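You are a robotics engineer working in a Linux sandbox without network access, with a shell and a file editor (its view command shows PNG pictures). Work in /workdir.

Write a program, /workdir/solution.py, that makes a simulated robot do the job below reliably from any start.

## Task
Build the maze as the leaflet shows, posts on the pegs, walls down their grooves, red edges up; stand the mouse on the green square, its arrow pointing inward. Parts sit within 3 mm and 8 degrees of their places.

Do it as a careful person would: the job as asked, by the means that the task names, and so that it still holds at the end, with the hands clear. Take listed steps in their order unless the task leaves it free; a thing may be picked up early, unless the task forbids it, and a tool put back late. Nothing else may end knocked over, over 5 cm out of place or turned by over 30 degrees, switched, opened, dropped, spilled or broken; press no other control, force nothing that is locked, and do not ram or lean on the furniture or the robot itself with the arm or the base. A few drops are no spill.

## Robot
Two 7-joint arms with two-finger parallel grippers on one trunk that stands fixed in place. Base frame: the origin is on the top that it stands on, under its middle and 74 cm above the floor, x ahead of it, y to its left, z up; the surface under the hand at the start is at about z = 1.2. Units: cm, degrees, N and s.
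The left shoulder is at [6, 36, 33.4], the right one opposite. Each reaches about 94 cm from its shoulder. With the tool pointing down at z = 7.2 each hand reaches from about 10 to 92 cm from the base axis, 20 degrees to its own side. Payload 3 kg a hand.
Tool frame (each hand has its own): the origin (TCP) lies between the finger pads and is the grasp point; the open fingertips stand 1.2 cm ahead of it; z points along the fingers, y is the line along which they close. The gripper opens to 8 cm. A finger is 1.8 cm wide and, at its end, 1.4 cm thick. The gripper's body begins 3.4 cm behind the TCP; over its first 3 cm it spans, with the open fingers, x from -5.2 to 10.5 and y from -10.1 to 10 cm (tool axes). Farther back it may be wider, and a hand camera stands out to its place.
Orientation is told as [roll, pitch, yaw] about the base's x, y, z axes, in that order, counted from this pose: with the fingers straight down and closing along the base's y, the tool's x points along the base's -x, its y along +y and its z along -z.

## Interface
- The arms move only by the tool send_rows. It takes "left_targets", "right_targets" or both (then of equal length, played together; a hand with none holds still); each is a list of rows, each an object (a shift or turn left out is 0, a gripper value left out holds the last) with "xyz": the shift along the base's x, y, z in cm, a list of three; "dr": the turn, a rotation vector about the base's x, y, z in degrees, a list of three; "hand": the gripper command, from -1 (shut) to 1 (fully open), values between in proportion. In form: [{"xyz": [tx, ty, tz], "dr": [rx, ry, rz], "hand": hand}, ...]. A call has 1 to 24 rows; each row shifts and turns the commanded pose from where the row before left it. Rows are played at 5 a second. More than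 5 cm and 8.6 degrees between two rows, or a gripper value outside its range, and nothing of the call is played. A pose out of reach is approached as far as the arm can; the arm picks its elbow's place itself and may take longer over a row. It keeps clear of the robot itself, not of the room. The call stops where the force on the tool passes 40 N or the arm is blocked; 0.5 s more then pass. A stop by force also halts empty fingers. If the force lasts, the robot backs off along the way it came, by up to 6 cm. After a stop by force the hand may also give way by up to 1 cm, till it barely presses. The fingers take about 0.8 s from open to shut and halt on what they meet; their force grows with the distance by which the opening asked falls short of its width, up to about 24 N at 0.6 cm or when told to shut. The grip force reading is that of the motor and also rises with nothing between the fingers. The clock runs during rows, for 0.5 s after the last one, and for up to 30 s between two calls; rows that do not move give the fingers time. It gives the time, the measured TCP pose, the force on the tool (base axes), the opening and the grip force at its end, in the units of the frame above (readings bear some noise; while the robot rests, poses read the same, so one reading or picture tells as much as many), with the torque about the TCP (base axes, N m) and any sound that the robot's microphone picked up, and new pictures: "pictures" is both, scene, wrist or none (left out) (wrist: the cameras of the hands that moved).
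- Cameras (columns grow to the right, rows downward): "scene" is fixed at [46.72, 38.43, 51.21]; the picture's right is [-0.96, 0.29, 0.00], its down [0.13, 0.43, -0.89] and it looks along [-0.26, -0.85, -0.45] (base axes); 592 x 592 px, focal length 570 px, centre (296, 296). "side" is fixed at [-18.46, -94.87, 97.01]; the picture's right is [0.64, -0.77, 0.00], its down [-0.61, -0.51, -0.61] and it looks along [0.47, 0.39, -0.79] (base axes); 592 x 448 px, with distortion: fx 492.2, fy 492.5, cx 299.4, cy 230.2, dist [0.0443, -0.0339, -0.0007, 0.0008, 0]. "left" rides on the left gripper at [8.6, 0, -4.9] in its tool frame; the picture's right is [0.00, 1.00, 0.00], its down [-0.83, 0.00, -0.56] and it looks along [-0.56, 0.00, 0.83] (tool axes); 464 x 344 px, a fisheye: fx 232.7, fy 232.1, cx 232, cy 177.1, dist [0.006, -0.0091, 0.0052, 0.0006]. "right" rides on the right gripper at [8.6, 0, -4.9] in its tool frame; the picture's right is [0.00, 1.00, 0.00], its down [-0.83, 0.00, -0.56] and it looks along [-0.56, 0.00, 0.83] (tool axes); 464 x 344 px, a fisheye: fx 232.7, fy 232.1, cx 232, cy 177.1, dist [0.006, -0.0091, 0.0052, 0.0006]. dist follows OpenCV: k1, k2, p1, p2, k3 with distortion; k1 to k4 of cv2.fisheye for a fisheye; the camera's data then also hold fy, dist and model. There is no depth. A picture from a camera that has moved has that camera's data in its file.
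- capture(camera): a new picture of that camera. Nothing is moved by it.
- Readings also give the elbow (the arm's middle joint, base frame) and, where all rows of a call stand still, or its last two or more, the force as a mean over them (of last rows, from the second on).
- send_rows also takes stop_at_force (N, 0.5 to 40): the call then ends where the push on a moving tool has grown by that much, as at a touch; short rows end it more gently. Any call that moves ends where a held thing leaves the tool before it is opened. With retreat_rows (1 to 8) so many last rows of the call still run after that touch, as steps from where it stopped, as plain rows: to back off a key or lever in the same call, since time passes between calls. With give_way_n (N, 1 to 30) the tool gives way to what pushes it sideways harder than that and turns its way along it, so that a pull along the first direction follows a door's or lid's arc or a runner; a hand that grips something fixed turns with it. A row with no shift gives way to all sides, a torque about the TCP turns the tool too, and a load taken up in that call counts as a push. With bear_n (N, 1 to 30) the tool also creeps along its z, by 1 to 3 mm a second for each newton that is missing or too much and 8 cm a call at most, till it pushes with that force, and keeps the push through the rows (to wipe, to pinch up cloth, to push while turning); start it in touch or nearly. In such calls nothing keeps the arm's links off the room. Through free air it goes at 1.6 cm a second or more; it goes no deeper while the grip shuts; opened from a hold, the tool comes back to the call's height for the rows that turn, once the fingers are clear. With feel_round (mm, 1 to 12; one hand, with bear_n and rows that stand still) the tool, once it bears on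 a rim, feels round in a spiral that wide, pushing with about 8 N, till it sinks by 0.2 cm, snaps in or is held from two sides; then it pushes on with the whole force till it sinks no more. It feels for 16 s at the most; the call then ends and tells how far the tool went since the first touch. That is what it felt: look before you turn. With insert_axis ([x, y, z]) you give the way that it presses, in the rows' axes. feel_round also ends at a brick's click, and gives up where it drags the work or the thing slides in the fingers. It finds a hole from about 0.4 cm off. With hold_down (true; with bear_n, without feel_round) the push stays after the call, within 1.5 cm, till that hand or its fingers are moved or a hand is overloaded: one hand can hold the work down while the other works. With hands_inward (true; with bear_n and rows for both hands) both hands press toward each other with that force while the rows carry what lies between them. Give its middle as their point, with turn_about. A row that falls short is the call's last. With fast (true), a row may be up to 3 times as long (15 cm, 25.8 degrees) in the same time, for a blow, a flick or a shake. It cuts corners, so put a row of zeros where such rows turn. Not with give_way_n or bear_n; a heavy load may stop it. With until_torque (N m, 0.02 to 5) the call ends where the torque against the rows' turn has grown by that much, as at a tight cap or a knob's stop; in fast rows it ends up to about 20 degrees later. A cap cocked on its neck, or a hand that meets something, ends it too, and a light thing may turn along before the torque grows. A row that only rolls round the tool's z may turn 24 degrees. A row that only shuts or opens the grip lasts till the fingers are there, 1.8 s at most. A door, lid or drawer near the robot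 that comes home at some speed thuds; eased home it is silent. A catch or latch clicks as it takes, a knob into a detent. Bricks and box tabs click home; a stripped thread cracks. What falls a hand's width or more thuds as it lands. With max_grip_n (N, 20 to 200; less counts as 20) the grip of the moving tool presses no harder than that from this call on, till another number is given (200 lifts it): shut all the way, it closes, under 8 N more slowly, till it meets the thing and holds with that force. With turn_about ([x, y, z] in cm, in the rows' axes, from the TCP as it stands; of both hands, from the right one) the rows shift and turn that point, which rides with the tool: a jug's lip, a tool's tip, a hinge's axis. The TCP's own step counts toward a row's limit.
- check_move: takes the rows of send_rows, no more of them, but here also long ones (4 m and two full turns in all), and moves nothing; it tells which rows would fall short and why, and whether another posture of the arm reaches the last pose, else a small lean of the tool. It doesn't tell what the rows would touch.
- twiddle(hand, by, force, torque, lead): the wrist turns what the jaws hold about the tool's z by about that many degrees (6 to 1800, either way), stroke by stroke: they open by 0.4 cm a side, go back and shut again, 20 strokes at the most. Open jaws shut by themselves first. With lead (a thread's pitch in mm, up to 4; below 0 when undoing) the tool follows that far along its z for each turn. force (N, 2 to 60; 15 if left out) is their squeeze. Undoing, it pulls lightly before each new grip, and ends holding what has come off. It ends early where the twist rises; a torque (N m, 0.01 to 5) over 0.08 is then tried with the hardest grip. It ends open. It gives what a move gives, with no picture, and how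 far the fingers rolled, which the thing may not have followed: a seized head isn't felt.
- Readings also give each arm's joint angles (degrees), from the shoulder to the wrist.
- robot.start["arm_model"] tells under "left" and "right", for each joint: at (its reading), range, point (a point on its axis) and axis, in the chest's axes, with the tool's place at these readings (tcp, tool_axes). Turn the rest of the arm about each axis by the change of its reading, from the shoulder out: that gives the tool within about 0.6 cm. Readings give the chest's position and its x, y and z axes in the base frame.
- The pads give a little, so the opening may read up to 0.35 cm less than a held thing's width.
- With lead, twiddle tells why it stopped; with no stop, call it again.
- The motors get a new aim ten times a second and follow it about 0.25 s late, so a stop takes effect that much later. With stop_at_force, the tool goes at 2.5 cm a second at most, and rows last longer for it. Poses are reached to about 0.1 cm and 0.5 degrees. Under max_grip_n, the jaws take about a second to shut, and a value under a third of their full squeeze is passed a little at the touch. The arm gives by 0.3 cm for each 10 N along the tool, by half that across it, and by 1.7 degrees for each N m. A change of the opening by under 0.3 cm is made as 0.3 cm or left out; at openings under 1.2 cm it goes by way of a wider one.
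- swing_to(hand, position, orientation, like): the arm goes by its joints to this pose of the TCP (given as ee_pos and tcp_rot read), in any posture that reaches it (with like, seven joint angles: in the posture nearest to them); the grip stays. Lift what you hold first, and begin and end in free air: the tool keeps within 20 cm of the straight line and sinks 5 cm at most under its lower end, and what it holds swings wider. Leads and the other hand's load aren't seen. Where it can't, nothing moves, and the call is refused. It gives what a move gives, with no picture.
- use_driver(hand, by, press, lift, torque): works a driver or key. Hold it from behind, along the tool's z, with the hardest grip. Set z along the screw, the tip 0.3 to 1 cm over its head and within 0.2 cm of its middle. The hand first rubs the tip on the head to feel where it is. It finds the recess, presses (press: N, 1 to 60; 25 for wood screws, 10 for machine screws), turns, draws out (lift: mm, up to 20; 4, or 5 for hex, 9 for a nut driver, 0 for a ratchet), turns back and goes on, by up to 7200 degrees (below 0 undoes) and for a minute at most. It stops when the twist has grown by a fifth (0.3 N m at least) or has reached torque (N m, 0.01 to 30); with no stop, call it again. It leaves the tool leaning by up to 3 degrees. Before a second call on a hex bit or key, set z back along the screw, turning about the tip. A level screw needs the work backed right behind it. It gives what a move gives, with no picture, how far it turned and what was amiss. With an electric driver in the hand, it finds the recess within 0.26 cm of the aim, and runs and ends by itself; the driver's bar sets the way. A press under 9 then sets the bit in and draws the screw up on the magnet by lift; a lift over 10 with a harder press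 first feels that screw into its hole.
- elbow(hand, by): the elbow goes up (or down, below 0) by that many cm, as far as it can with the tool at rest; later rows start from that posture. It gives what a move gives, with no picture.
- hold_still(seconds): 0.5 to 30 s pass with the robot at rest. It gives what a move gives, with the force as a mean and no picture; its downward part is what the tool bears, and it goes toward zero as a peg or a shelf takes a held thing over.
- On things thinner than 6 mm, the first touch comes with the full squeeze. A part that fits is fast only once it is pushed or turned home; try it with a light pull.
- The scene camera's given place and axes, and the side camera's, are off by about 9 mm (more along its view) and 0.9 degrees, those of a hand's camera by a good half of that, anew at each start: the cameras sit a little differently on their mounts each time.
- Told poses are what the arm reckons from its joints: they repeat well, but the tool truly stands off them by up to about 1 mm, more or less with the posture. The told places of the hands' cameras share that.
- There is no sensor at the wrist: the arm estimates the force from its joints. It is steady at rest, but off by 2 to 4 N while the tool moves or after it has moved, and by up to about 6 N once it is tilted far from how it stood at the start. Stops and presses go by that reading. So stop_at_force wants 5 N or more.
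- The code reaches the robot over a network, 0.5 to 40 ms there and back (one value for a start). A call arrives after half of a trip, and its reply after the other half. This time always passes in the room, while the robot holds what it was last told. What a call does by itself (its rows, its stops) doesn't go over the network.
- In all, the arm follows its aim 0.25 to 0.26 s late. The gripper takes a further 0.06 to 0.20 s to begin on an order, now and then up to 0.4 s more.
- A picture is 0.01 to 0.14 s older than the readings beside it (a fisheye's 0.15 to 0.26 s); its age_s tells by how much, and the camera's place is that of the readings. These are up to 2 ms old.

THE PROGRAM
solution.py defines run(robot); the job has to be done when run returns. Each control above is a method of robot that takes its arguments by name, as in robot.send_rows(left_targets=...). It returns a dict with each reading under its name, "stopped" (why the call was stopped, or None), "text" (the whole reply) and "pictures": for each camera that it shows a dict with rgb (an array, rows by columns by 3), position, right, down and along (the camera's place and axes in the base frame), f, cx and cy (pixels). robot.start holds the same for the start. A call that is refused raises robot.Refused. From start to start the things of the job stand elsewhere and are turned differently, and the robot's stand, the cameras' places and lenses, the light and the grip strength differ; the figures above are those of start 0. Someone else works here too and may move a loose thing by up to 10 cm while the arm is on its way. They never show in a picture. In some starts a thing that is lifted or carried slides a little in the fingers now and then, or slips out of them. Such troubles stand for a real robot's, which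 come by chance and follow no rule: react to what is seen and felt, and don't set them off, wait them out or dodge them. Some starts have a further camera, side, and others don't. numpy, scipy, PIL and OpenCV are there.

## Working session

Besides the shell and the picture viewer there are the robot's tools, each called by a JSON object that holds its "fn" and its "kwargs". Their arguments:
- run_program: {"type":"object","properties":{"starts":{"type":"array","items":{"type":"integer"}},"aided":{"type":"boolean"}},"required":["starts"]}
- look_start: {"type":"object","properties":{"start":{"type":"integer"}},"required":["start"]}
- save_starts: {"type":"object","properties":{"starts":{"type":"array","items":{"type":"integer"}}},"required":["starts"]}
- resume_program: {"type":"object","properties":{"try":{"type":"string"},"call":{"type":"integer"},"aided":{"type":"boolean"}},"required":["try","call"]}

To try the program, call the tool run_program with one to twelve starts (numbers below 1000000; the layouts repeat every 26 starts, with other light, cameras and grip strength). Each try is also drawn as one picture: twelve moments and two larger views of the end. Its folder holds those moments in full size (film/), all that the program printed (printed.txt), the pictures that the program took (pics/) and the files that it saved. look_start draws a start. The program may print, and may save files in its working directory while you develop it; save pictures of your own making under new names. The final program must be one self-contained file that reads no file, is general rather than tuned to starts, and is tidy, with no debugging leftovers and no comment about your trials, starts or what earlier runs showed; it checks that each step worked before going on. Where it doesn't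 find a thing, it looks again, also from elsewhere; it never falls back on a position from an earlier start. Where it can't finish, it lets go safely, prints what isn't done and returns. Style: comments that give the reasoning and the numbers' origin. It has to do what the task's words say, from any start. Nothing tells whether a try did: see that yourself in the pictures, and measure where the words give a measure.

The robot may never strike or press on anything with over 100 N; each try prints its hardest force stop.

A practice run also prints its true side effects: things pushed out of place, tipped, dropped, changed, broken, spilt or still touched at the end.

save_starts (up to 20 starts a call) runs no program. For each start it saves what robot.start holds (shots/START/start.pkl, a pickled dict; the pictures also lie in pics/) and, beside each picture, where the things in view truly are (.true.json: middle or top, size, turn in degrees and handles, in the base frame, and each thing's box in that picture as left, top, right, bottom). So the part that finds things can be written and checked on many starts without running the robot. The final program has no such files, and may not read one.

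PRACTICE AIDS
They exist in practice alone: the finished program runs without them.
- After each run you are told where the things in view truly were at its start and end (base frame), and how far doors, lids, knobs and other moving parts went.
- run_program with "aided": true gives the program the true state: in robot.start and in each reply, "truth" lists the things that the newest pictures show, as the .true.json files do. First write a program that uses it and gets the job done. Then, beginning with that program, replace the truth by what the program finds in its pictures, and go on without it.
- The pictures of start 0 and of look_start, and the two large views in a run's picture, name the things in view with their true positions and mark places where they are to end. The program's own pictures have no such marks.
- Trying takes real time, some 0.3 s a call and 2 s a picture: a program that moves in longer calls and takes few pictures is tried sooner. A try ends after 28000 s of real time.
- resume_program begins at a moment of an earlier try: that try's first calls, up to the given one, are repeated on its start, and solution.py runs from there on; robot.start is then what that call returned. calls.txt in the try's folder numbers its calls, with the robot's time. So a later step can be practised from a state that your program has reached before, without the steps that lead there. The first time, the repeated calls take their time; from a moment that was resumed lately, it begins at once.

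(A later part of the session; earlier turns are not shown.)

```bash
cd /workdir && cat src/70_survey.py
```

```text
# ---------------------------------------------------------------------------
# Getting to know the bench
# ---------------------------------------------------------------------------

ALOFT = FLOOR + HEIGHT + 4  # a hand that is not at work on the table stays this high
LOOK_DOWN = pose(np.array([Y, X, -Z]).T)  # a camera that looks straight down, as it does from an unturned hand


class Surveyor:
    """Moves the arms about and keeps the room's picture up to date."""

    def __init__(self, robot):
        self.arms = [Arm(robot, 'right'), Arm(robot, 'left')]
        self.room = Room(self.arms)
        self.sightings = []  # (arm, its tool's pose, the board's pose in its camera's frame)
        self.hints = []      # places where a part was last, before it fell or vanished

    def other(self, arm):
        return self.arms[arm is self.arms[0]]

    def space(self, arm, without=()):
        """The arm's free space once the other arm is parked."""
        return Space(self.room, arm, self.room.parked(self.other(arm)), without)

    def travel(self, arm, postures):
        """Swings to the nearest of these postures that there is a way to."""
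        space = Space(self.room, arm, self.other(arm).joints)
        goals = sorted(postures, key=lambda goal: norm(goal - arm.joints))
        for attempt in range(6):
            # The robot may refuse a leg that seems clear: then another goal is tried, and a roundabout way.
            freedom = 0.05 if arm.held and attempt < 4 else 0
            way = space.route(arm.joints, goals[5 * attempt % len(goals)], arm.shape(), attempt // 2 % 2 * attempt, freedom)
            if way and all(map(arm.swing, way)):
                return
        raise Failed(f'no clear way for the {arm.side} arm')

    def is_parked(self, arm):
        return np.abs(arm.joints - self.room.parked(arm)).max() < 12

    def park(self, arm):
        if not self.is_parked(arm):
            self.travel(arm, [self.room.parked(arm)])

    def go(self, arm, postures):
        self.park(self.other(arm))
        self.travel(arm, postures)

    def outlooks(self, arm, point, distance, headings=range(0, 360, 30), leans=(0, 17, 34)):
        """The ways to look down at a point, as (cost, the tool's pose, postures), best first."""
        space, found = self.space(arm), []
        for heading, lean in itertools.product(headings, leans):
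            tool = flat(*point[:2], heading) @ turn('y', -lean) @ shift(z=distance) @ LOOK_DOWN @ inv(arm.mount)
            cost, postures = space.descent([tool], arm.shape(), least=ALOFT)
            if cost < np.inf:
                found.append((cost + lean / 30 + norm(postures - arm.joints).min() / 100, tool, postures))
        return sorted(found, key=lambda option: option[0])

    def look_from(self, arm, postures):
        if arm.held is None and arm.opening > 4:
            arm.jaws(2)  # open fingers hide more
        self.go(arm, postures)
        return arm.look()

    # -- the board and the cameras --

    def locate_board(self):
        """Looks along the bench till the board shows."""
        for arm in self.arms:
            # Up and back is away from the leaflet and the wall behind it, wherever they are.
            x, _, z = arm.tool[:3, 3]
            arm.move(shift(x=min(50 - x, 0), z=max(38 - z, 0)) @ arm.tool, 4)
        right, left = self.arms
        for arm, y in ((right, -25), (right, -45), (right, 0), (left, 25), (left, 0)):
            for _, _, postures in self.outlooks(arm, (BOARD_AHEAD, y), 48)[:1]:
                view = self.look_from(arm, postures)
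                self.room.board = find_board(view)
                if self.room.board is not None:
                    self.record(arm, view, self.room.board)
                    return arm
        raise Failed('the board is not to be seen')

    def record(self, arm, view, board):
        """Takes in a sighting of the board and works out anew where the board is and how the cameras sit."""
        self.sightings.append((arm, view.tool, inv(view.camera) @ board))
        guess = self.room.board

        def unpack(x):
            return (flat(guess[0, 3] + x[0], guess[1, 3] + x[1], yaw_of(guess) + x[2]),
                    {each: each.told_mount @ twist(six) for each, six in zip(self.arms, x[3:].reshape(2, 6))})

        def misses(x):
            # Told poses agree to about 0.04 cm and 0.1 degrees; a mount is off by about 0.6 cm and 0.6 degrees.
            found, mounts = unpack(x)
            return np.concatenate([untwist(inv(found) @ tool @ mounts[each] @ seen) / np.repeat([0.04, 0.1], 3)
                                   for each, tool, seen in self.sightings] + [x[3:] / 0.6])

        start = np.concatenate([np.zeros(3)] + [untwist(inv(each.told_mount) @ each.mount) for each in self.arms])
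        result = least_squares(misses, start, loss='soft_l1', f_scale=2)
        self.room.board, mounts = unpack(result.x)
        note('adjust', untwist(self.room.board).round(3), result.x[3:].round(3), result.fun[-18:-12].round(1)) #DEV
        for each in self.arms:
            each.mount = mounts[each]
        view.mount = arm.mount

    def calibrated(self, arm):
        return sum(each is arm for each, _, _ in self.sightings) >= 3

    def calibrate(self, arm):
        """Three sightings of the board with the hand turned well apart fix a camera's mount."""
        tried = [tool for each, tool, _ in self.sightings if each is arm]
        while not self.calibrated(arm):
            middle = self.room.board[:2, 3]
            nearer = (arm.shoulder[:2] - middle) * max(1 - 65 / norm(arm.shoulder[:2] - middle), 0)
            options = [(tool, postures) for _, tool, postures in self.outlooks(arm, middle + nearer, 32, leans=(17, 34) if tried else (0, 17))
                       if all(norm(untwist(inv(old) @ tool)[3:]) > 55 for old in tried)]
            if not options:
                raise Failed(f'the {arm.side} camera cannot be calibrated')
            tried.append(options[0][0])
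            view = self.look_from(arm, options[0][1])
            board = find_board(view)
            if board is None:
                board = self.sight_board(arm, view, reach=6)
            if board is not None:
                self.record(arm, view, board)

    def sight_board(self, arm, view, reach=3, near=np.eye(4)):
        """The board's pose as this picture shows it, best around a place on the board; or None."""
        blockers = self.room.blockers(arm) + self.room.things()[1:]
        spread = np.repeat([0.1, 0.15], 3) * reach / 3
        frame, share = fit([view], moved(BOARD_EDGES, inv(near)), self.room.board @ near, spread, (reach, 3, 2, 2), blockers)
        note('sight board', round(share, 2), untwist(inv(self.room.board @ near) @ frame).round(3)) #DEV
        return frame @ inv(near) if share > 0.55 else None

    def locate_leaflet(self, arm):
        for _, tool, postures in self.outlooks(arm, self.room.board[:2, 3] + (12, 0), 40, headings=(0, -20, 20), leans=(34,)):
            view = self.look_from(arm, postures)
            board = self.sight_board(arm, view)
            if board is not None:
                self.record(arm, view, board)
            self.room.leaflet = find_leaflet(view, self.room.board)
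            if self.room.leaflet is not None:
                return

    # -- the loose parts --

    def observe(self, arm, view):
        """Brings the list of standing loose parts up to date with a picture."""
        room, eye, blockers = self.room, view.camera[:3, 3], self.room.blockers(arm)
        built = Boxes(box_of(slot[0], room.board @ seat(slot)) for slot in RIM + room.built)

        def steep(point):  # the steeper the view, the better it tells a place
            return norm(point[:2] - eye[:2]) < 1.5 * eye[2]

        found = find_standing(view, 0, lambda point: steep(point) and room.on_table(point), blockers, room.caps())
        if self.missing():
            found += find_standing(view, FLOOR, lambda point: steep(point) and room.on_board(point) and built.distance(point + Z) > 0.7,
                                   blockers, room.caps())
        unseen = [part for part in room.loose if part.standing]
        for kind, frame in found:
            distance = norm(frame[:3, 3] - eye)
            known = [part for part in unseen if part.kind == kind and apart(part.frame, frame) < 1.5]
            if not known:
                room.loose.append(Loose(kind, frame, distance))
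                note('new', kind, frame[:3, 3].round(1), round(yaw_of(frame))) #DEV
                continue
            part = known[0]
            unseen.remove(part)
            if distance < part.seen_from + 5 or apart(part.frame, frame) > distance / 40:
                part.frame, part.seen_from = nearest_alike(kind, frame, part.frame), distance
        for part in unseen:
            # Even in a glare its top keeps a tint of over 10.
            marks = apply(part.frame, [(BLOCK_AT * (part.kind == 'mouse'), y, TALL[part.kind]) for y in (-0.5, 0, 0.5)])
            if (steep(part.middle) and view.shows(outline(part.kind, part.frame), blockers + room.things([part])[1:]).all()
                    and view.sample(view.tint, view.project(marks)[None]).max() < 10):
                self.lose(part)

    def lose(self, part):
        note('gone', part.kind, part.middle.round(1)) #DEV
        self.room.loose.remove(part)
        self.hints.append(part.middle)

    def missing(self):
        """How many of the parts still needed are not known to be anywhere."""
        needed = [slot[0] for step in LEAFLET for slot in step if slot not in self.room.built]
        known = [part.kind for part in self.room.loose] + [arm.held.kind for arm in self.arms if arm.held]
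        return sum(max(needed.count(kind) - known.count(kind), 0) for kind in HALF)

    def handicap(self, arm):
        """What it costs to get an arm ready."""
        return 0.6 * (not self.is_parked(self.other(arm))) + 0.8 * (not self.calibrated(arm))

    def looks_at(self, point, distance):
        """Pictures of a point from above, the handiest first, each from well off the others; as (arm, view)."""
        options = [(cost + self.handicap(arm), arm, tool, postures) for arm in self.arms
                   for cost, tool, postures in self.outlooks(arm, point, distance)]
        eyes, faults = [], 0
        for _, arm, tool, postures in sorted(options, key=lambda option: option[0]):
            eye = (tool @ arm.mount)[:3, 3]
            if faults < 3 and all(norm(eye - other) > 0.4 * distance for other in eyes):
                eyes.append(eye)
                try:
                    self.calibrate(arm)
                    view = self.look_from(arm, postures)
                except Failed:
                    faults += 1
                    continue
                board = self.sight_board(arm, view) if distance > 35 else None
                if board is not None:
                    self.record(arm, view, board)
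                self.observe(arm, view)
                yield arm, view

    def oddities(self, view, blockers):
        """The places on the bench where a picture shows something unknown of a part's size, the largest first."""
        room, eye = self.room, view.camera[:3, 3]
        signs = strange(view, room.things()[1:] + blockers)
        found = []
        for frame, length, width in view.patches(np.kron(signs > 0, np.ones((2, 2))), FLOOR + 0.6):
            point = frame[:3, 3] + (FLOOR + 0.6) * Z
            if (0.6 < width < 9 and 1.2 < length < 16 and norm(point[:2] - eye[:2]) < eye[2]
                    and (room.on_table(point) or room.on_board(point)) and room.off_feet(point) > -0.5):
                found.append((length * width, point))
        return [point for _, point in sorted(found, key=lambda each: -each[0])]

    def inspect(self, point):
        """Finds out what lies at a place, from up to four sides."""
        views = []
        for arm, view in itertools.islice(self.looks_at(point, 21), 4):
            if not views:
                near = [odd for odd in self.oddities(view, self.room.blockers(arm)) if norm(odd - point) < 5]
                if not near or not self.missing():
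                    return
                point = near[0]
            views.append(view)
        if len(views) > 1:
            blockers = MAST + [self.room.easel()]
            dump('fallen', views, point, self.room.floor(point), self.room.things(), blockers) #DEV
            found = find_fallen(views, point, self.room.floor(point), self.room.things(), blockers)
            if found:
                self.room.loose.append(Loose(*found))

    def search(self):
        """Looks over the bench, from ever more places, till all parts are found. Where there
        are hints it begins with them, and also follows up whatever may be a fallen part."""
        x, y = self.room.board[:2, 3]
        hints, self.hints, inspected = self.hints, [], []
        places = ([(point, 30) for point in hints] + [((x, y + side), 42) for side in (-33, 33)]
                  + [((x + ahead, y + side), 36) for ahead, side in ((-20, 30), (-20, -30), (-20, 0), (14, 36), (14, -36), (0, 0))]
                  + [((x + ahead, y + side), 28) for ahead in (-26, -6, 16) for side in (-48, -28, -9, 9, 28, 48)])
        for point, distance in places:
            if not self.missing():
                break
            for arm, view in itertools.islice(self.looks_at(point, distance), 1):
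                if hints:
                    self.follow_up(view, self.room.blockers(arm), inspected)
        self.hints = []

    def follow_up(self, view, blockers, inspected):
        """Inspects a picture's oddities, each twice at the most: one patch may be two parts that touch."""
        def visits(point):
            return sum(norm(point - old) < 2 for old in inspected)

        for _ in range(3):
            point = min(self.oddities(view, blockers), key=visits, default=None) if self.missing() else None
            if point is not None and visits(point) < 2:
                inspected.append(point)
                self.inspect(point)
```

```bash
cd /workdir && cat src/80_plan.py
```

```text
# ---------------------------------------------------------------------------
# Grips
# ---------------------------------------------------------------------------

HOVER = 6.5  # over a grip's pose: a held part's foot then passes 1.7 cm over the rim
SLACK = 0.7  # how much wider than a part the fingers open to let it go
STAND_OFF = 15.0  # how far from the part a hand begins and ends a handover


def tip_depth(tilt, roll=0):
    """How far the lowest corner of a pad lies under the TCP."""
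    return 1.2 * np.cos(np.radians(tilt)) + 0.9 * abs(np.sin(np.radians(tilt))) + abs(roll) / 20


class Grip:
    """How a hand holds a part. The TCP is at base in the part's frame, whose y is the line on
    which the fingers close; the hand is tilted about that line (above 0 the camera goes up).
    Where nothing else reaches, it may come rolled and skewed; the closing pads then turn
    the part to suit them. up is upward in the part's frame."""

    def __init__(self, kind, base, tilt=0, roll=0, skew=0, cost=0, up=Z):
        self.kind, self.base, self.upright = kind, base, base[2, 2] > 0.99
        # A hand is tilted far to reach in beside an arm's base, so it comes and goes on a slant.
        self.out = up + 0.6 * (tilt > 30) * (base @ turn('z', skew))[:3, 0]
        self.skewed = skew != 0
        self.holding = base @ turn('y', tilt) @ DOWN
        coming = base @ turn('z', skew) @ turn('x', roll) @ turn('y', tilt) @ DOWN
        self.width = np.ptp(self.between(self.holding, (0,), 0))
        # The fingers pass the part with 0.5 cm to spare, all the way down.
        passed = self.between(coming, np.arange(0, HEIGHT, 0.6), 0.25)
        self.coming, self.opening = coming @ shift(y=(passed.min() + passed.max()) / 2), np.ptp(passed) + 1.0
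        self.cost = cost + abs(tilt) / 30 + abs(roll) / 15 + abs(skew) / 20
        self.name = (base[:3, 3].round(1).tolist(), base[:3, 1].round().tolist(), round(tilt), round(roll), round(skew)) #DEV

    def between(self, tool, heights, margin):
        """Where along the closing line the part lies in the fingers' way."""
        x, y, z = np.vstack([apply(inv(pose(place=height * self.out) @ tool), CLOUD[self.kind]) for height in heights]).T
        return y[(np.abs(x) < 0.9 + margin) & (z < 1.2 + margin)]


def upright_grip(kind, offset, tilt, roll=0, skew=0):
    """The pads cover the upper half of a post or wall; a little less where the box on the hand's back comes low."""
    return Grip(kind, shift(offset, 0, 2.8 + max(tilt - 40, 0) / 100), tilt, roll, skew, abs(offset) / 3)


def mouse_grips(tilt, roll=0, skew=0):
    """By its block from before and behind, by its wheels, or from nose to tail."""
    return [Grip('mouse', flat(x, 0, side + flip, clear + tip_depth(tilt, roll)), tilt, roll, skew, cost) for flip in (0, 180)
            for x, clear, side, cost in ((BLOCK_AT, 0.9, 90, 0), (BLOCK_AT, 0.5, 0, 0.3), (0, 0.17, 90, 1.5))]


def by_cost(grips):
    return sorted((grip for grip in grips if grip.opening <= 8), key=lambda grip: grip.cost)


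@functools.cache
def fine_grips(kind):
    """Those that are exact enough to build with."""
    tilts = (0, 12, -10, 24)
    if kind == 'mouse':
        return by_cost(grip for tilt in tilts for grip in mouse_grips(tilt))
    if kind == 'post':
        return by_cost(upright_grip(kind, 0, tilt) for tilt in tilts)
    # A wall right before an arm's base can be put in only from the side, held by its very end.
    sideways = [(3, 36), (3.6, 48), (3.9, 60)]
    return by_cost(upright_grip(kind, *each) for each in list(itertools.product((0, 1.8, -1.8, 3), tilts)) + sideways)


@functools.cache
def rough_grips(kind):
    """All those that will do to move an upright part to a handier place."""
    dice, tilts = np.random.default_rng(0), (0, 12, -10, 24, -22, 36, 48, 60)
    if kind == 'mouse':
        return by_cost(grip for each in itertools.product(tilts, (0, 12, -12), (0, 18, -18)) for grip in mouse_grips(*each))
    # Tilted far, the pads reach 1.5 cm past the TCP, which may then stay short of the part.
    offsets, short, most = ((0, 1.8, -1.8, 3, -3, 3.9, -3.9), 4.4, 48) if kind == 'wall' else ((0,), 1.1, 35)
    square = list(itertools.product(offsets, tilts))
    slanted = [(*each, dice.choice((0, dice.uniform(-26, 26))), dice.uniform(-most, most)) for each in square * 28]
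    # With so little of it between them, pads that come much askew squeeze the part out.
    shallow = itertools.product((short,), (48, 60), (0,), range(-18, 19, 3))
    return by_cost(upright_grip(kind, *each) for each in itertools.chain(square, slanted, shallow))


def fallen_grips(kind, frame):
    """Grips for a post or wall that lies anyhow: across each of its axes that is about level, as deep as may be."""
    up, grips = frame[2, :3], []
    for axis, sign in itertools.product((X, Y, Z)[kind == 'wall':], (1, -1)):
        if abs(axis @ up) > 0.75:
            continue
        along = np.cross(sign * axis, up) / norm(np.cross(axis, up))
        level = pose(np.array([along, sign * axis, np.cross(along, sign * axis)]).T, HEIGHT / 2 * Z)
        x, _, z = apply(inv(level), CLOUD[kind]).T
        slope = np.degrees(np.arcsin(sign * axis @ up))
        rolls = (0, 14, -14) if abs(slope) < 8 else (0, -slope / 2, -slope)
        for share, tilt, roll, depth in itertools.product((0, 0.55, -0.55, 0.8, -0.8), (0, 20, -16, 36), rolls, (2, 1.4, 0.83, 0.6)):
            offset = share * x.max()
            height = z[np.abs(x - offset) < 0.6].max() - depth + tip_depth(tilt)
            grips.append(Grip(kind, level @ shift(offset, 0, height), tilt, roll, 0, 2 + 2.5 * max(1.4 - depth, 0) + abs(share), up))
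    return by_cost(grips)


@functools.lru_cache(500)
def taking_grips(given):
    """The upright grips by which the other hand can take over a part that one holds by the given grip, as (cost, grip)."""
    found = []
    offsets = (1.8, -1.8, 3, -3, 0) if given.kind == 'wall' else (0,)
    for offset, tilt, angle in itertools.product(offsets, (0, 15, 30, -12, -24), ALIKE[given.kind]):
        # 0.3 cm higher than for building, which leaves the other fingers room on a post.
        grip = Grip(given.kind, turn('z', angle) @ shift(offset, 0, 3.1), tilt, cost=abs(offset) / 3)
        moments = ([((given.holding, given.width), (shift(z=back) @ grip.holding, grip.opening + 1)) for back in (0, 1.5, 4, 8)]
                   + [((given.holding @ shift(z=-back), given.width + SLACK), (grip.holding, grip.width)) for back in (0, 1.5, 4, 8)])
        gap = np.inf
        for moment in moments:
            gap = min(gap, hands_apart(*moment)) if gap > 0.2 else 0
        if gap > 0.2:
            found.append((grip.cost / 2 + 3 * max(0.9 - gap, 0), grip))
    return sorted(found, key=lambda each: each[0])


# ---------------------------------------------------------------------------
# Choosing a part, an arm and a grip
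# ---------------------------------------------------------------------------

class Way:
    """A straight way down for a hand that stands at tool in a part's frame, upright or along out in that
    frame. Of the part's like poses it takes the one that suits the arm best; it may have to end short of it."""

    def __init__(self, space, frame, tool, opening, turns=(0,), shorts=(0,), out=None):
        self.arm, self.cost, self.frame, self.postures, self.short = space.arm, np.inf, frame, [], 0
        for short, angle in itertools.product(shorts, turns):
            if short < self.cost:
                turned = frame @ turn('z', angle)
                up = Z if out is None else turned[:3, :3] @ out
                cost, postures = space.descent([pose(place=height * up) @ turned @ tool for height in (short, HOVER / 2, HOVER)], hand_balls(opening))
                if cost + short < self.cost:
                    self.cost, self.frame, self.postures, self.short = cost + short, turned, postures, short
        self.end = shift(z=self.short) @ self.frame @ tool


class Move:
    """What is done next with a part. The hand goes down the way fetch. With a grip it takes the part,
    to a slot if there is a way bring; without one it makes a stroke, from beside the part or on its top."""

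    def __init__(self, cost=np.inf, part=None, fetch=None, grip=None, bring=None, stroke=None, beside=False):
        self.cost, self.part, self.fetch, self.grip, self.bring = cost, part, fetch, grip, bring
        self.stroke, self.beside = stroke, beside


class Planner(Surveyor):

    def way_to_part(self, space, part, grip):
        turns = ALIKE[part.kind] if part.upright else (0,)
        if grip.skewed:
            swung = apply(grip.coming @ inv(grip.holding), outline(part.kind, np.eye(4)))
            turns = [angle for angle in turns if self.room.off_feet(apply(part.frame @ turn('z', angle), swung)) > 0.3]
        return Way(space, part.frame, grip.coming, grip.opening, turns, out=grip.out)

    def way_to_slot(self, space, slot, tool, width):
        # A wall that is well in its grooves may be let go early; it slides down by itself.
        return Way(space, self.room.board @ seat(slot), tool, width + SLACK, ALIKE[slot[0]], (0, 0.8, 1.4, 2.0) if slot[0] == 'wall' else (0,))

    def direct(self, slot, parts, without=(), known=None):
        """The cheapest move of one of these parts straight into a slot. The ways to the slot are kept in known."""
        best, known = Move(), {} if known is None else known
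        parts = [part for part in parts if part.upright and part.kind == slot[0]]
        for arm in sorted(self.arms, key=self.handicap):
            space = self.space(arm, without)
            for grip in fine_grips(slot[0]):
                cost = self.handicap(arm) + grip.cost
                if cost >= best.cost or not parts:
                    break
                if (arm, grip) not in known:
                    known[arm, grip] = self.way_to_slot(space, slot, grip.holding, grip.width)
                bring = known[arm, grip]
                for part in parts:
                    if cost + bring.cost < best.cost:
                        fetch = self.way_to_part(space, part, grip)
                        if cost + bring.cost + fetch.cost < best.cost:
                            best = Move(cost + bring.cost + fetch.cost, part, fetch, grip, bring)
        return best

    def pick(self, parts, without=(), ceiling=np.inf):
        """The cheapest way to take up one of these parts at all; the search ends at a ceiling of the cost."""
        best = Move(ceiling)
        for part in parts:
            grips = rough_grips(part.kind) if part.upright else fallen_grips(part.kind, part.frame)
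            for arm in self.arms:
                space = self.space(arm, without)
                for grip in grips:
                    cost = self.handicap(arm) + grip.cost
                    if cost >= best.cost:
                        break
                    fetch = self.way_to_part(space, part, grip)
                    cost += fetch.cost
                    if cost < best.cost and not grip.upright:
                        # What the other hand cannot take over will have to be laid down and taken again.
                        cost += min((each for each, _ in taking_grips(grip)), default=6)
                    if cost < best.cost:
                        best = Move(cost, part, fetch, grip)
        return best

    def touch(self, part, points, stroke=NONE, beside=False):
        """The cheapest way to bring the tips of the shut fingers to the first of these points that
        they can get to, on a part's top or beside it, and to make a stroke from there."""
        best = Move()
        spaces = [(self.space(arm, [] if beside else [part]), self.space(arm, [part])) for arm in self.arms]
        yaws = np.degrees(np.arctan2(stroke[1], stroke[0])) + np.arange(0, 360, 90 if beside else 30)
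        for point in points:
            for (first, later), tilt, yaw in itertools.product(spaces, (0, 20, 40, 50, 60), yaws):
                # Of tilted pads, the lower corners count as the tips.
                short = (1.2 * np.sin(np.radians(tilt)) - 0.9 * np.cos(np.radians(tilt))) * (tilt > 0)
                cost, tool = self.handicap(first.arm) + tilt / 20, shift(short, 0, tip_depth(tilt)) @ turn('y', tilt) @ DOWN
                ways, worst = [], 0
                for place in np.linspace(point, point + stroke, 1 + int(norm(stroke))):
                    if cost + worst < best.cost:
                        ways.append(Way(later if ways else first, flat(*place[:2], yaw, place[2]), tool, 0))
                        worst = max(worst, ways[-1].cost)
                if cost + worst < best.cost:
                    best = Move(cost + worst, part, ways[0], stroke=stroke, beside=beside)
            if best.part:
                break
        return best

    def slides(self, part):
        """The shifts that a part is free to make on its floor, as (cost, shift); the roomier their end the better."""
        room, options = self.room, []
        around = Boxes(room.things([part])[1:] + room.blockers())
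        bodies = Boxes(MAST + [room.easel()] + [(shift(*foot), (-7, -7, 0), (7, 7, 30)) for foot in room.feet])
        points = apply(part.frame, CLOUD[part.kind][::5])
        for length, heading in itertools.product((1.5, 3, 5, 8, 12), np.arange(0, 360, 22.5)):
            slide = apply(turn('z', yaw_of(part.frame) + heading), length * X)
            gaps = [min(around.distance(moving).min(), room.off_feet(moving) - 0.3)
                    for moving in np.linspace(points, points + slide, 2 + int(2 * length))]
            end = part.middle + slide
            same_floor = room.on_board(end) if room.on_board(part.middle) else room.on_table(end)
            if min(gaps) > min(gaps[0], 0.2) - 0.1 and same_floor:
                topples = part.upright and part.kind == 'wall' and heading % 180 != 0
                options.append((length / 10 + 10 * topples - min(gaps[-1], 4) - min(bodies.distance(end), 15) / 3, slide))
        return sorted(options, key=lambda option: option[0])

    def shoving(self, part):
        """A stroke that gets a part out of a tight place: to where it can be taken, or else to where it has more room."""
        points, floor, best = apply(part.frame, CLOUD[part.kind]), self.room.floor(part.middle), Move()
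        # Dragged, it follows best if pressed in its middle; of a wall only an end may be within reach.
        spots = [apply(part.frame, (x, 0, HEIGHT / 2)) for x in (0, 2, -2, 3.6, -3.6)] if part.kind == 'wall' else [part.middle]
        tops = [np.r_[spot[:2], points[norm(points[:, :2] - spot[:2]) < 0.9, 2].max()] for spot in spots]
        for cost, slide in self.slides(part)[:10]:
            # A push from behind is surer. The tips come down 2.1 cm from the part, 0.7 cm clear of it.
            ahead = slide / norm(slide)
            behind = part.middle + (((points - part.middle) @ ahead).min() - 2.1) * ahead
            starts = [np.r_[(behind + aside * np.cross(Z, ahead))[:2], floor + height]
                      for height in ((0.3, 1.7) if points[:, 2].max() > floor + 3 else (0.3,)) for aside in (0, 0.5, -0.5)]
            move = self.touch(part, starts, slide + 0.7 * ahead, beside=True)
            if not move.part:
                move, cost = self.touch(part, tops, slide), cost + 2
            move.cost += cost
            if move.cost < best.cost:
                there = Loose(part.kind, laid_flat(part.kind, pose(place=slide) @ part.frame, floor))
                onward = self.pick([there], [part], min(best.cost - move.cost, 6 if there.upright else 16))
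                move.cost += onward.cost if onward.part else 20
                best = min(best, move, key=lambda each: each.cost)
        return best

    def moves(self, slot):
        """Moves toward filling a slot, in the order of preference; some may be impossible."""
        room = self.room
        parts = [part for part in room.loose if part.kind == slot[0]]
        others = [part for part in room.loose if part.kind != slot[0]]
        # What has fallen on the board is easiest to get at before more walls stand,
        # and a wall in the open side would fence in what is right before it.
        front = slot[0] == 'wall' and slot[1][1] == slot[2][1] == 0
        strays = [part for part in room.loose if room.on_board(part.middle) or front and apart(part.frame, room.board @ seat(slot)) < 8]
        yield self.direct(slot, [part for part in strays if room.on_board(part.middle)], strays)
        yield self.pick(strays)
        yield from (self.shoving(part) for part in strays if not part.upright)
        yield self.direct(slot, parts)
        yield from (self.shoving(part) for part in parts if part.escapes > 3)
        yield self.pick(parts)
        # Parts of other kinds may stand in the way.
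        hemmed = self.pick(parts, others).part
        for other in sorted(others, key=lambda other: apart(other.frame, hemmed.frame))[:3] if hemmed else ():
            yield self.pick([other])
        yield from map(self.shoving, parts)

    def order(self, step):
        """A step's slots, those nearest to an arm's base first: the hand has least room there."""
        return sorted(step, key=lambda slot: min(apart(self.room.board @ seat(slot), pose(place=arm.shoulder)) for arm in self.arms))

    # -- where a held part can go --

    def spots(self):
        """Free places on the table beside and before the board, the roomiest first."""
        things = Boxes(self.room.things() + self.room.blockers())
        spots = [self.room.board @ shift(x, y) for x in range(-20, 9, 4) for y in range(-44, 45, 4)]
        spots = [(min(things.distance(spot[:3, 3] + Z), self.room.off_feet(spot[:3, 3])), spot)
                 for spot in spots if self.room.on_table(spot[:3, 3])]
        return [spot for room, spot in sorted(spots, key=lambda each: -each[0]) if room > 5.5]

    def staging(self, arm, rest, slot):
        """The way down to a free spot for the held part, resting at rest; or None. A part
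        for the slot should be able to go into it from there."""
        held, space, known, options = arm.held, self.space(arm), {}, []
        for spot in self.spots():
            for yaw in range(0, 360, 45):
                way = Way(space, spot @ turn('z', yaw) @ rest, inv(held.frame), held.width + SLACK)
                if way.cost < np.inf:
                    part = Loose(held.kind, way.frame)
                    onward = self.direct(slot, [part], known=known).cost if part.upright and held.kind == slot[0] else 0
                    options.append((way.cost + min(onward, 100), way))
            if sum(cost < 100 for cost, _ in options) > 20 or len(options) > 200:
                break
        return min(options, key=lambda option: option[0])[1] if options else None

    def meeting(self, giver):
        """Where the other hand can take over the giver's part: its grip, and the postures
        of the giver and of the taker at STAND_OFF; or None."""
        taker, holding, best = self.other(giver), inv(giver.held.frame), (np.inf, None)
        give_space, take_space = self.space(giver), self.space(taker)
        dice = np.random.default_rng(len(self.room.mishaps))
        for grip_cost, grip in taking_grips(giver.held.grip)[:6]:
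            # Both hands point down as well as they can, each from its own side.
            ahead, across = grip.holding[:3, 2] + holding[:3, 2], grip.holding[:3, 2] - holding[:3, 2]
            level = Rotation.align_vectors([np.sign(giver.shoulder[1]) * Y, -Z], [across, ahead + 0.01], [np.inf, 1])[0]
            for _ in range(60):
                middle, askew = dice.uniform((26, -32, 15), (46, 32, 27)), dice.normal(0, (15, 15, 35))
                frame = twist(np.r_[middle, askew]) @ pose(level.as_matrix()) @ shift(z=-HEIGHT / 2)
                # A part that fell from here would be harder to get off the board than off the table.
                cost = grip_cost + middle[2] / 10 + self.room.on_board(middle) + max(2 * (frame @ holding)[2, 2] + 1, 0)
                give_cost, gives = give_space.descent([frame @ holding @ shift(z=-back) for back in (STAND_OFF, STAND_OFF / 2, 0)], giver.shape(), ALOFT)
                if cost + give_cost < best[0]:
                    line = [frame @ shift(z=back) @ grip.holding for back in (0, STAND_OFF / 2, STAND_OFF)]
                    take_cost, takes = take_space.descent(line, hand_balls(grip.opening), ALOFT)
                    if cost + give_cost + take_cost < best[0]:
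                        takes = takes[Space(self.room, taker, gives[0]).link_gaps(takes) > STAND_OFF / 3]
                        if len(takes):
                            best = cost + give_cost + take_cost, (grip, gives[:1], takes)
        note('meeting cost', best[0]) #DEV
        return best[1]
```

```bash
cd /workdir && cat src/90_work.py; cat dev/dry.py dev/x10.py dev/x7.py
```

```text
# ---------------------------------------------------------------------------
# Taking parts up and putting them in
# ---------------------------------------------------------------------------

ENTRY = {'post': PEG[1], 'wall': HEIGHT, 'mouse': 0.0}  # how high a part's foot is where it meets its peg or grooves
PROBES = [(0, 0), (0, 0), (0, 0.1), (0, -0.1), (0.1, 0), (-0.1, 0)]  # a tongue has about this much play in its groove


class Fitter(Planner):

    def __init__(self, robot):
        super().__init__(robot)
        self.heading = None  # (arm, the tool's pose that it is on its way to)

    def head_for(self, way):
        self.heading = way.arm, way.end
        self.go(way.arm, way.postures)

    def lower(self, arm, tool, height, force):
        """Straight down till the tool is this high over a pose, or is stopped by this force."""
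        return arm.move(shift(z=tool[2, 3] + height - arm.tool[2, 3]) @ arm.tool, 0.15, stop_at_force=force)

    def let_go(self, arm, frame):
        """Releases the held part, which is then at frame."""
        held, arm.held = arm.held, None
        part = Loose(held.kind, frame)
        self.room.loose.append(part)
        arm.jaws(held.width + SLACK)
        arm.rise(arm.tool[2, 3] + HOVER - 1)
        return part

    # -- taking up --

    def find_again(self, arm, part):
        """A close look at a part and what is round it; someone may have moved it."""
        view = arm.look()
        self.observe(arm, view)
        if part in self.room.loose:
            blockers = self.room.blockers(arm) + self.room.things([part])[1:]
            frame, share = (fit_standing(view, part.kind, part.frame, self.room.blockers(arm)) if part.standing else
                            fit_fallen([view], part.kind, part.frame, blockers, 0.1))
            note('again', untwist(inv(part.frame) @ frame).round(2), round(share, 2)) #DEV
            if share > (0.5 if part.standing else 0.3):
                part.frame, part.seen_from = frame, norm(frame[:3, 3] - view.camera[:3, 3])
                return
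            self.lose(part)
        raise Failed(f'a {part.kind} is no longer where it was')

    def fetch(self, move):
        arm, part, grip = move.fetch.arm, move.part, move.grip
        part.escapes += 1
        self.calibrate(arm)
        arm.jaws(grip.opening)
        self.head_for(move.fetch)
        self.find_again(arm, part)
        frame = nearest_alike(part.kind, part.frame, move.fetch.frame)
        tool, halfway, hover = (frame @ pose(place=height * grip.out) @ grip.coming for height in (0, HOVER / 2, HOVER))
        if apart(frame, move.fetch.frame) > 1.5 or angle_between(frame, move.fetch.frame) > 12:
            raise Failed(f'the {part.kind} has been moved')
        if self.space(arm).descent([tool, halfway], hand_balls(grip.opening), 0.05, 0.3)[0] == np.inf or not arm.can_reach(tool):
            raise Failed(f'the {part.kind} cannot be taken as planned')
        try:
            # The fingertips may just touch the floor beside a flat part.
            if not arm.move(halfway) or not arm.move(tool, 0.5, stop_at_force=8) and arm.tool[2, 3] > tool[2, 3] + 0.25:
                raise Failed(f'the fingers met something on their way down to a {part.kind}')
            arm.jaws(0)
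            if abs(arm.opening - grip.width) > 0.4:
                arm.jaws(grip.opening)
                raise Failed(f'the fingers did not close on the {part.kind}')
            self.room.loose.remove(part)
            arm.held = Held(grip, arm.opening)
        finally:
            arm.move(hover, 1.5)
        arm.rise(FLOOR + HEIGHT + 1.5 + tool[2, 3] - apply(frame, CLOUD[part.kind])[:, 2].min())

    def sight_held(self, arm, view):
        """Reads from a picture how a part sits in an arm's fingers by now; tells whether it shows."""
        held = arm.held
        frame, share, slid = fit_held(view, held, arm.tool)
        if share > 0.35:
            held.frame = frame
            held.expected = frame if slid else held.expected
        return share > 0.35

    # -- putting in --

    def aim(self, arm, place, height, short):
        """Brings the held part to this height over a place on the board; returns the tool's pose that seats it.

        Part and board are measured in one picture, so the errors of arm and camera cancel."""
        for _ in range(3):
            view = arm.look()
            if not self.sight_held(arm, view):
                raise Failed(f'the {arm.held.kind} does not show in the fingers as it should')
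            board = self.sight_board(arm, view, near=place)
            tool = (self.room.board if board is None else board) @ place @ inv(arm.held.frame)
            steady = apart(tool, arm.tool) < 0.4 and angle_between(tool, arm.tool) < 2.5
            line = [shift(z=each) @ tool for each in (short, HOVER / 2)]
            if not steady and self.space(arm).descent(line, hand_balls(arm.held.width + SLACK), 0, 0.3)[0] == np.inf:
                self.heading = None
                raise Failed(f'the {arm.held.kind} has slid too far in the fingers')
            arm.move(shift(z=height + 1.2 * (not steady)) @ tool)
            if steady:
                return tool
        raise Failed(f'the {arm.held.kind} does not keep still')

    def engage(self, arm, place, short):
        """Gets the held post on its peg or wall into its grooves; returns the tool's pose that seats it."""
        kind, entry = arm.held.kind, ENTRY[arm.held.kind]
        for probe in PROBES:
            tool = self.aim(arm, place, entry + 0.5, short)
            arm.settle(shift(z=entry + 0.3) @ tool @ arm.held.frame @ shift(*probe) @ inv(arm.held.frame))
            if kind == 'mouse':
                return tool
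            # Feeling round presses with 8 N, which would swivel a wall that is held off its middle.
            if not self.lower(arm, tool, entry - 0.5, 6) and abs(arm.held.grip.base[0, 3]) < 0.5:
                note('blocked', (arm.tool[:3, 3] - tool[:3, 3]).round(3)) #DEV
                arm.play_rows([{}], bear_n=8, feel_round=3, insert_axis=[0, 0, -1])
                note('FEEL', (arm.tool[:3, 3] - tool[:3, 3]).round(3)) #DEV
            seated = tool @ arm.held.frame
            self.sight_held(arm, arm.look())
            off = untwist(inv(seated) @ arm.tool @ arm.held.frame)
            note('engaged?', off.round(2)) #DEV
            if off[2] < entry - 0.3 and norm(off[3:]) < 2.5:
                return seated @ inv(arm.held.frame)
            arm.rise(arm.tool[2, 3] + 2.5)
        raise Failed(f'the {kind} does not go in')

    def insert(self, way, slot):
        arm, place = way.arm, inv(self.room.board) @ way.frame
        self.head_for(way)
        tool = self.engage(arm, place, way.short)
        if arm.tool[2, 3] > tool[2, 3] + way.short + 0.4:
            self.lower(arm, tool, way.short + 0.3, 12)
        if not way.short:
            self.lower(arm, tool, -0.2, 7)
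        note('seated', (arm.tool[:3, 3] - tool[:3, 3]).round(3)) #DEV
        felt = arm.tool[2, 3] < tool[2, 3] + 0.15
        self.confirm(arm, self.let_go(arm, self.room.board @ place), slot, felt)

    def confirm(self, arm, part, slot, felt):
        """Measures how a released part sits in its slot. It counts as built with 0.05 cm (the free-standing
        mouse with 0.1 cm) and 3 degrees to spare on the task's limits; otherwise it stays a loose part.

        Pegs and grooves leave a part free only to sit high, and a wall also to slant. A picture
        from above tells that poorly, so if the hand has felt the part at its seat, this is tried first."""
        view = arm.look()
        place = nearest_alike(part.kind, seat(slot), inv(self.room.board) @ part.frame)
        board = self.sight_board(arm, view, near=place)
        there = (self.room.board if board is None else board) @ place
        free = [(0, (0.4, 0.4, 0.02, 0.1, 0.1, 5))]
        seated = [(0, (0.08, 0.05, 0.02, 0.3, 0.3, 1.5))]
        high = [(height, (0.08, 0.05, 0.4, 1, 3, 1.5)) for height in np.linspace(0, HEIGHT, 7)]
        for guesses in [free] if part.kind == 'mouse' else [seated, high] if felt else [high]:
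            frame, share = max((fit([view], TOP_EDGES[part.kind], there @ shift(z=height), spread, (6, 4, 3, 2, 2))
                                for height, spread in guesses), key=lambda result: result[1])
            off = untwist(inv(there) @ frame)
            note('result', slot, off.round(2), round(share, 2), felt) #DEV
            if share > 0.45 and norm(off[:3]) < (0.2 if part.kind == 'mouse' else 0.25) and norm(off[3:]) < 5:
                self.room.loose.remove(part)
                self.room.built.append(slot)
                return
        if share > 0.45:
            part.frame = self.room.board @ place @ twist(off)
        else:
            self.lose(part)

    def reach_down(self, way):
        """Brings the shut fingers to 0.8 cm over the end of a way."""
        way.arm.jaws(0)
        self.head_for(way)
        if not way.arm.move(shift(z=0.8) @ way.end, 1.0, stop_at_force=8):
            raise Failed('the fingers met something on their way down')

    def press_home(self, part, slot):
        """Presses on a part where it is highest, which also tells its height; the mouse is only looked at again."""
        part.presses += 1
        reach = 2.5 * (part.kind == 'wall' and abs(part.frame[2, 0]) > 0.02) * np.sign(part.frame[2, 0])
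        top = apply(part.frame, (reach, 0, TALL[part.kind]))
        top[2] = max(top[2], FLOOR + HEIGHT)
        way = self.touch(part, [top]).fetch
        if way and part.kind != 'mouse':
            home = shift(z=FLOOR + HEIGHT - top[2]) @ way.end
            self.reach_down(way)
            self.lower(way.arm, home, -0.3, 15)
            felt = way.arm.tool[2, 3] < home[2, 3] + 0.2
            way.arm.rise(way.end[2, 3] + HOVER - 2)
            return self.confirm(way.arm, part, slot, felt)
        # Seen from its side, a wall does show its height.
        facing = yaw_of(part.frame) + np.array([90, -90, 60, -60, 120, -120])
        options = [(cost + self.handicap(arm), arm, postures) for arm in self.arms
                   for cost, _, postures in self.outlooks(arm, part.middle, 24, facing, (34,))]
        for _, arm, postures in sorted(options, key=lambda option: option[0])[:1]:
            self.calibrate(arm)
            self.go(arm, postures)
            self.confirm(arm, part, slot, False)

    # -- putting right --

    def shove(self, move):
        """Pushes a part along, or drags it under the fingertips; then it has to be found anew."""
        arm, way = move.fetch.arm, move.fetch
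        self.reach_down(way)
        self.room.mishaps.append(self.heading)  # if it does not follow, another stroke is tried
        self.lose(move.part)
        self.lower(arm, way.end, 0 if move.beside else -0.6, 6)
        if move.beside:
            arm.move(pose(place=move.stroke) @ way.end, 0.4, stop_at_force=10)
            arm.move(pose(place=-0.7 * move.stroke / norm(move.stroke)) @ arm.tool)
        else:
            # The force reading may be 4 N off.
            arm.play_rows([{}] * 5 + arm.rows_to(pose(place=move.stroke) @ arm.tool, 0.5), bear_n=8, insert_axis=[0, 0, -1])

    def set_down(self, way):
        arm = way.arm
        self.head_for(way)
        view = arm.look()
        self.sight_held(arm, view)
        self.observe(arm, view)
        if Boxes(self.room.things()).distance(apply(way.frame, CLOUD[arm.held.kind][::5])).min() < 0.5:
            raise Failed('the spot is no longer free')
        tool = way.frame @ inv(arm.held.frame)
        if arm.move(shift(z=1.5) @ tool, 1.0, stop_at_force=8):
            self.lower(arm, tool, -0.3, 5)
        if arm.blocked:
            raise Failed(f'the {arm.side} arm was blocked on its way down')
        note('set down', (arm.tool[:3, 3] - tool[:3, 3]).round(3)) #DEV
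        self.let_go(arm, way.frame)

    def hand_over(self, giver, grip, gives, takes):
        """The other hand takes the giver's part by its top."""
        taker = self.other(giver)
        self.heading = giver, giver.links(gives)[0][0]
        taker.jaws(grip.opening + 1)
        self.go(giver, gives)
        self.travel(taker, takes)
        try:
            for back in (6, 3):
                tool = giver.tool @ giver.held.frame @ shift(z=back) @ grip.holding
                if not taker.can_reach(tool) or not taker.move(tool, 1.5, stop_at_force=8):
                    raise Failed('the hands cannot meet')
                view = taker.look()
                giver.read(taker.reading)
                self.sight_held(giver, view)
            tool = giver.tool @ giver.held.frame @ grip.holding
            if hands_apart((giver.tool, giver.opening), (tool, taker.opening)) < 0 or not taker.move(tool, 0.5, stop_at_force=8):
                raise Failed('the hands are in each other\'s way')
            taker.jaws(0)
            if abs(taker.opening - grip.width) > 0.4:
                taker.jaws(grip.opening + 1)
                raise Failed(f'the other hand did not close on the {grip.kind}')
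            width, giver.held, taker.held = giver.held.width, None, Held(grip, taker.opening)
            giver.jaws(width + SLACK)
        finally:
            leaving = giver if taker.held else taker
            leaving.move(leaving.tool @ shift(z=-STAND_OFF), 1.5)

    def put_away(self, arm, slot):
        """Gets a held part a step nearer to standing upright on a free spot."""
        held = arm.held
        way = self.staging(arm, np.eye(4), slot) if held.frame[2, 2] < -0.4 else None
        if not way and held.offers < 3 and held.kind != 'mouse':
            held.offers += 1
            self.calibrate(self.other(arm))
            meeting = self.meeting(arm)
            if meeting:
                return self.hand_over(arm, *meeting)
        way = way or self.staging(arm, laid_flat(held.kind, inv(held.grip.base) @ held.grip.holding @ held.frame), slot)
        if not way:
            raise Failed(f'there is no free spot for the {held.kind}')
        self.set_down(way)


# ---------------------------------------------------------------------------
# The job
# ---------------------------------------------------------------------------

class Builder(Fitter):

    def clear_hands(self):
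        """Up into free air, wherever a step has left them."""
        for arm in self.arms:
            arm.rise(ALOFT + 0.5)

    def step(self, slot):
        """Does the next thing that filling a slot calls for."""
        room = self.room
        self.heading = None
        self.clear_hands()
        for arm in self.arms:
            if arm.held:
                note('PUT AWAY', arm.side, arm.held.kind) #DEV
                return self.put_away(arm, slot)
        if self.hints:
            return self.search()
        for part in room.loose:
            if part.kind == slot[0] and part.frame[2, 2] > 0.95 and apart(part.frame, room.board @ seat(slot)) < 0.5 and part.presses < 2:
                return self.press_home(part, slot)
        move = next((move for move in self.moves(slot) if move.part), None)
        if move is None:
            # Nothing seems possible: look again, and give what went wrong before another chance.
            note('NO PLAN', [(part.kind, part.middle.round(1)) for part in room.loose]) #DEV
            room.mishaps.clear()
            for part in [part for part in room.loose if part.kind == slot[0]]:
                self.lose(part)
            self.hints.append(room.board[:3, 3])
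            raise Stuck(f'no {slot[0]} is within reach')
        note('PLAN', slot, move.fetch.arm.side, move.part.kind, move.part.middle.round(1), move.grip.name if move.grip else ('PUSH' if move.beside else 'DRAG', move.stroke.round(1), untwist(move.fetch.end @ DOWN).round(1)), round(move.cost, 2), 'direct short %.1f' % move.bring.short if move.bring else 'relay') #DEV
        if move.grip is None:
            return self.shove(move)
        self.fetch(move)
        if move.bring:
            self.insert(move.bring, slot)

    def fill(self, slot):
        dead_ends = 0
        for _ in range(40):
            try:
                self.step(slot)
            except Slipped as loss:
                note('LOSS', loss, untwist(loss.frame).round(1)) #DEV
                self.hints.append(loss.frame[:3, 3])
                if self.heading and norm(self.heading[1][:3, 3] - loss.frame[:3, 3]) < HOVER:
                    self.room.mishaps.append(self.heading)  # so near to its place it may have caught on something
            except Stuck:
                dead_ends += 1
                if dead_ends > 2:
                    raise
            except Failed as fault:
                note('FAULT', fault) #DEV
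                if self.heading:
                    self.room.mishaps.append(self.heading)
            if slot in self.room.built:
                return
        raise Failed(f'the {slot[0]} would not go in')

    def build(self):
        arm = self.locate_board()
        self.calibrate(arm)
        self.locate_leaflet(arm)
        self.search()
        for step in LEAFLET:
            for slot in self.order(step):
                self.fill(slot)

    def retire(self):
        """Leaves the hands empty and clear."""
        for arm in self.arms:
            with contextlib.suppress(Failed):
                if arm.held:
                    arm.move(shift(z=-arm.tool[2, 3]) @ arm.tool, 0.5, stop_at_force=6)
                    self.let_go(arm, arm.tool @ arm.held.frame)
                self.clear_hands()
                self.park(arm)


def run(robot):
    builder = Builder(robot)
    try:
        builder.build()
    except Failed as fault:
        undone = [slot for step in LEAFLET for slot in step if slot not in builder.room.built]
        print(f'Not finished: {fault}. Still to be put in:', ', '.join(f'{kind} at {places}' for kind, *places in undone))
    builder.retire()
import sys; sys.path.insert(0,'dev')
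from feas import *
LEAF={}
try: LEAF=eval(open('dev/leaf.txt').read())
except Exception: pass
def setup(i):
    P=world(i); room=P.room
    last=[P.arms[0]]; P.last=last; P.handicap=lambda arm: 0.3*(arm is not last[0])
    for arm in P.arms: arm.reading=dict(arm.reading); arm.reading[arm.side+'_joint angles']=list(room.parked(arm))
    if i in LEAF: room.leaflet=room.board@flat(*LEAF[i])
    else:
        ys=[(inv(room.board)@p.frame)[1,3] for p in room.loose if (inv(room.board)@p.frame)[0,3]>17]
        room.leaflet=room.board@shift(18,min([0]+[y-25 for y in ys if y>0])+max([0]+[y+25 for y in ys if y<0]))
    return P
if __name__=='__main__':
  for i in map(int,sys.argv[1:]):
    P=setup(i); room=P.room; t0=time.time(); n=0
    try:
      for step in LEAFLET:
        for slot in P.order(step):
            for k in range(5):
                c=next((m for m in P.moves(slot) if m.part),None)
                if c is None: raise Failed('none')
                n+=1; arm=P.last[0]=c.fetch.arm
                room.loose.remove(c.part); to=None
                if c.grip is None:
                    print(i,slot,'PUSH' if c.beside else 'DRAG',arm.side,c.part.kind,c.part.frame[:2,3].round(1),c.stroke.round(1),untwist(c.fetch.end@DOWN).round(1),'%.1f'%c.cost,flush=True)
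                    room.loose.append(Loose(c.part.kind,pose(place=c.stroke*(1-0.7*c.beside/norm(c.stroke)))@c.part.frame)); continue
                if not c.bring:
                    arm.held=Held(c.grip,c.grip.width); to=P.staging(arm,np.eye(4),slot); arm.held=None
                    room.loose.append(Loose(c.part.kind,to.frame))
                if c.cost>5.5 or not c.bring or slot[0]=="mouse" and c.cost>1.6: print(i,slot,arm.side,c.part.kind,c.part.frame[:2,3].round(1),c.grip.name,'%.1f'%c.cost,'direct short %.1f'%c.bring.short if c.bring else 'relay %s'%to.frame[:2,3].round(),flush=True)
                if c.bring: room.built.append(slot); break
            else: raise Failed('loop')
    except Failed as e: print(i,slot,'FAILED',e,[(p.kind,p.frame[:2,3].round(1)) for p in room.loose if p.kind==slot[0]])
    print(i,'carries',n,'cpu %.0f'%(time.time()-t0),flush=True)


def _build(self):
    self.clear_hands()
    arm = self.locate_board()
    y = self.room.board[1, 3]
    todo = [('wall', (2, 0), (3, 0))] if y > -5 else [('wall', (1, 0), (2, 0))]
    self.room.built = [s for step in LEAFLET[:4] for s in step if s not in todo]
    self.calibrate(arm)
    self.locate_leaflet(arm)
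    self.search()
    for slot in todo + LEAFLET[4]:
        self.fill(slot)
Builder.build = _build
_step = Builder.step; _count = [0]
def _limited(self, slot):
    _count[0] += 1
    if _count[0] > 8: raise RuntimeError('enough')
    return _step(self, slot)
Builder.step = _limited


_CARRY=[0]; _insert=Fitter.insert
def _dropping(self, way, slot):
    _CARRY[0]+=1; arm=way.arm
    seed=int(abs(self.room.board[1,3])*1000)
    dice=np.random.default_rng(seed+_CARRY[0]); plan=np.random.default_rng(seed)
    if _CARRY[0] in (plan.integers(1,7), plan.integers(8,12), plan.integers(13,18)):
        share=dice.uniform(0.3,1.0); goal=min(way.postures,key=lambda g:norm(g-arm.joints))
        a=arm.tool[:3,3].copy(); self.head_for(way); b=arm.tool[:3,3]
        off=(a-b)*(1-share)*[1,1,0]; off*=min(1,16/norm(off)); off[:2]+=dice.normal(0,1.5,2)
        t=pose(place=off)@arm.tool
        if self.space(arm).descent([arm.tool,t],arm.shape(),0.5)[0]<np.inf and arm.can_reach(t): arm.move(t,4)
        held,arm.held=arm.held,None
        note('DEV DROP',held.kind,arm.tool[:3,3].round(1))
        arm.play_rows([{'xyz':[1.5*np.cos(seed+_CARRY[0]),1.5*np.sin(seed+_CARRY[0]),0.3],'hand':0.0 if held.kind!='mouse' else 1.0}]*3)
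        raise Slipped(held.kind,arm.tool@held.frame)
    return _insert(self,way,slot)
Fitter.insert=_dropping
```

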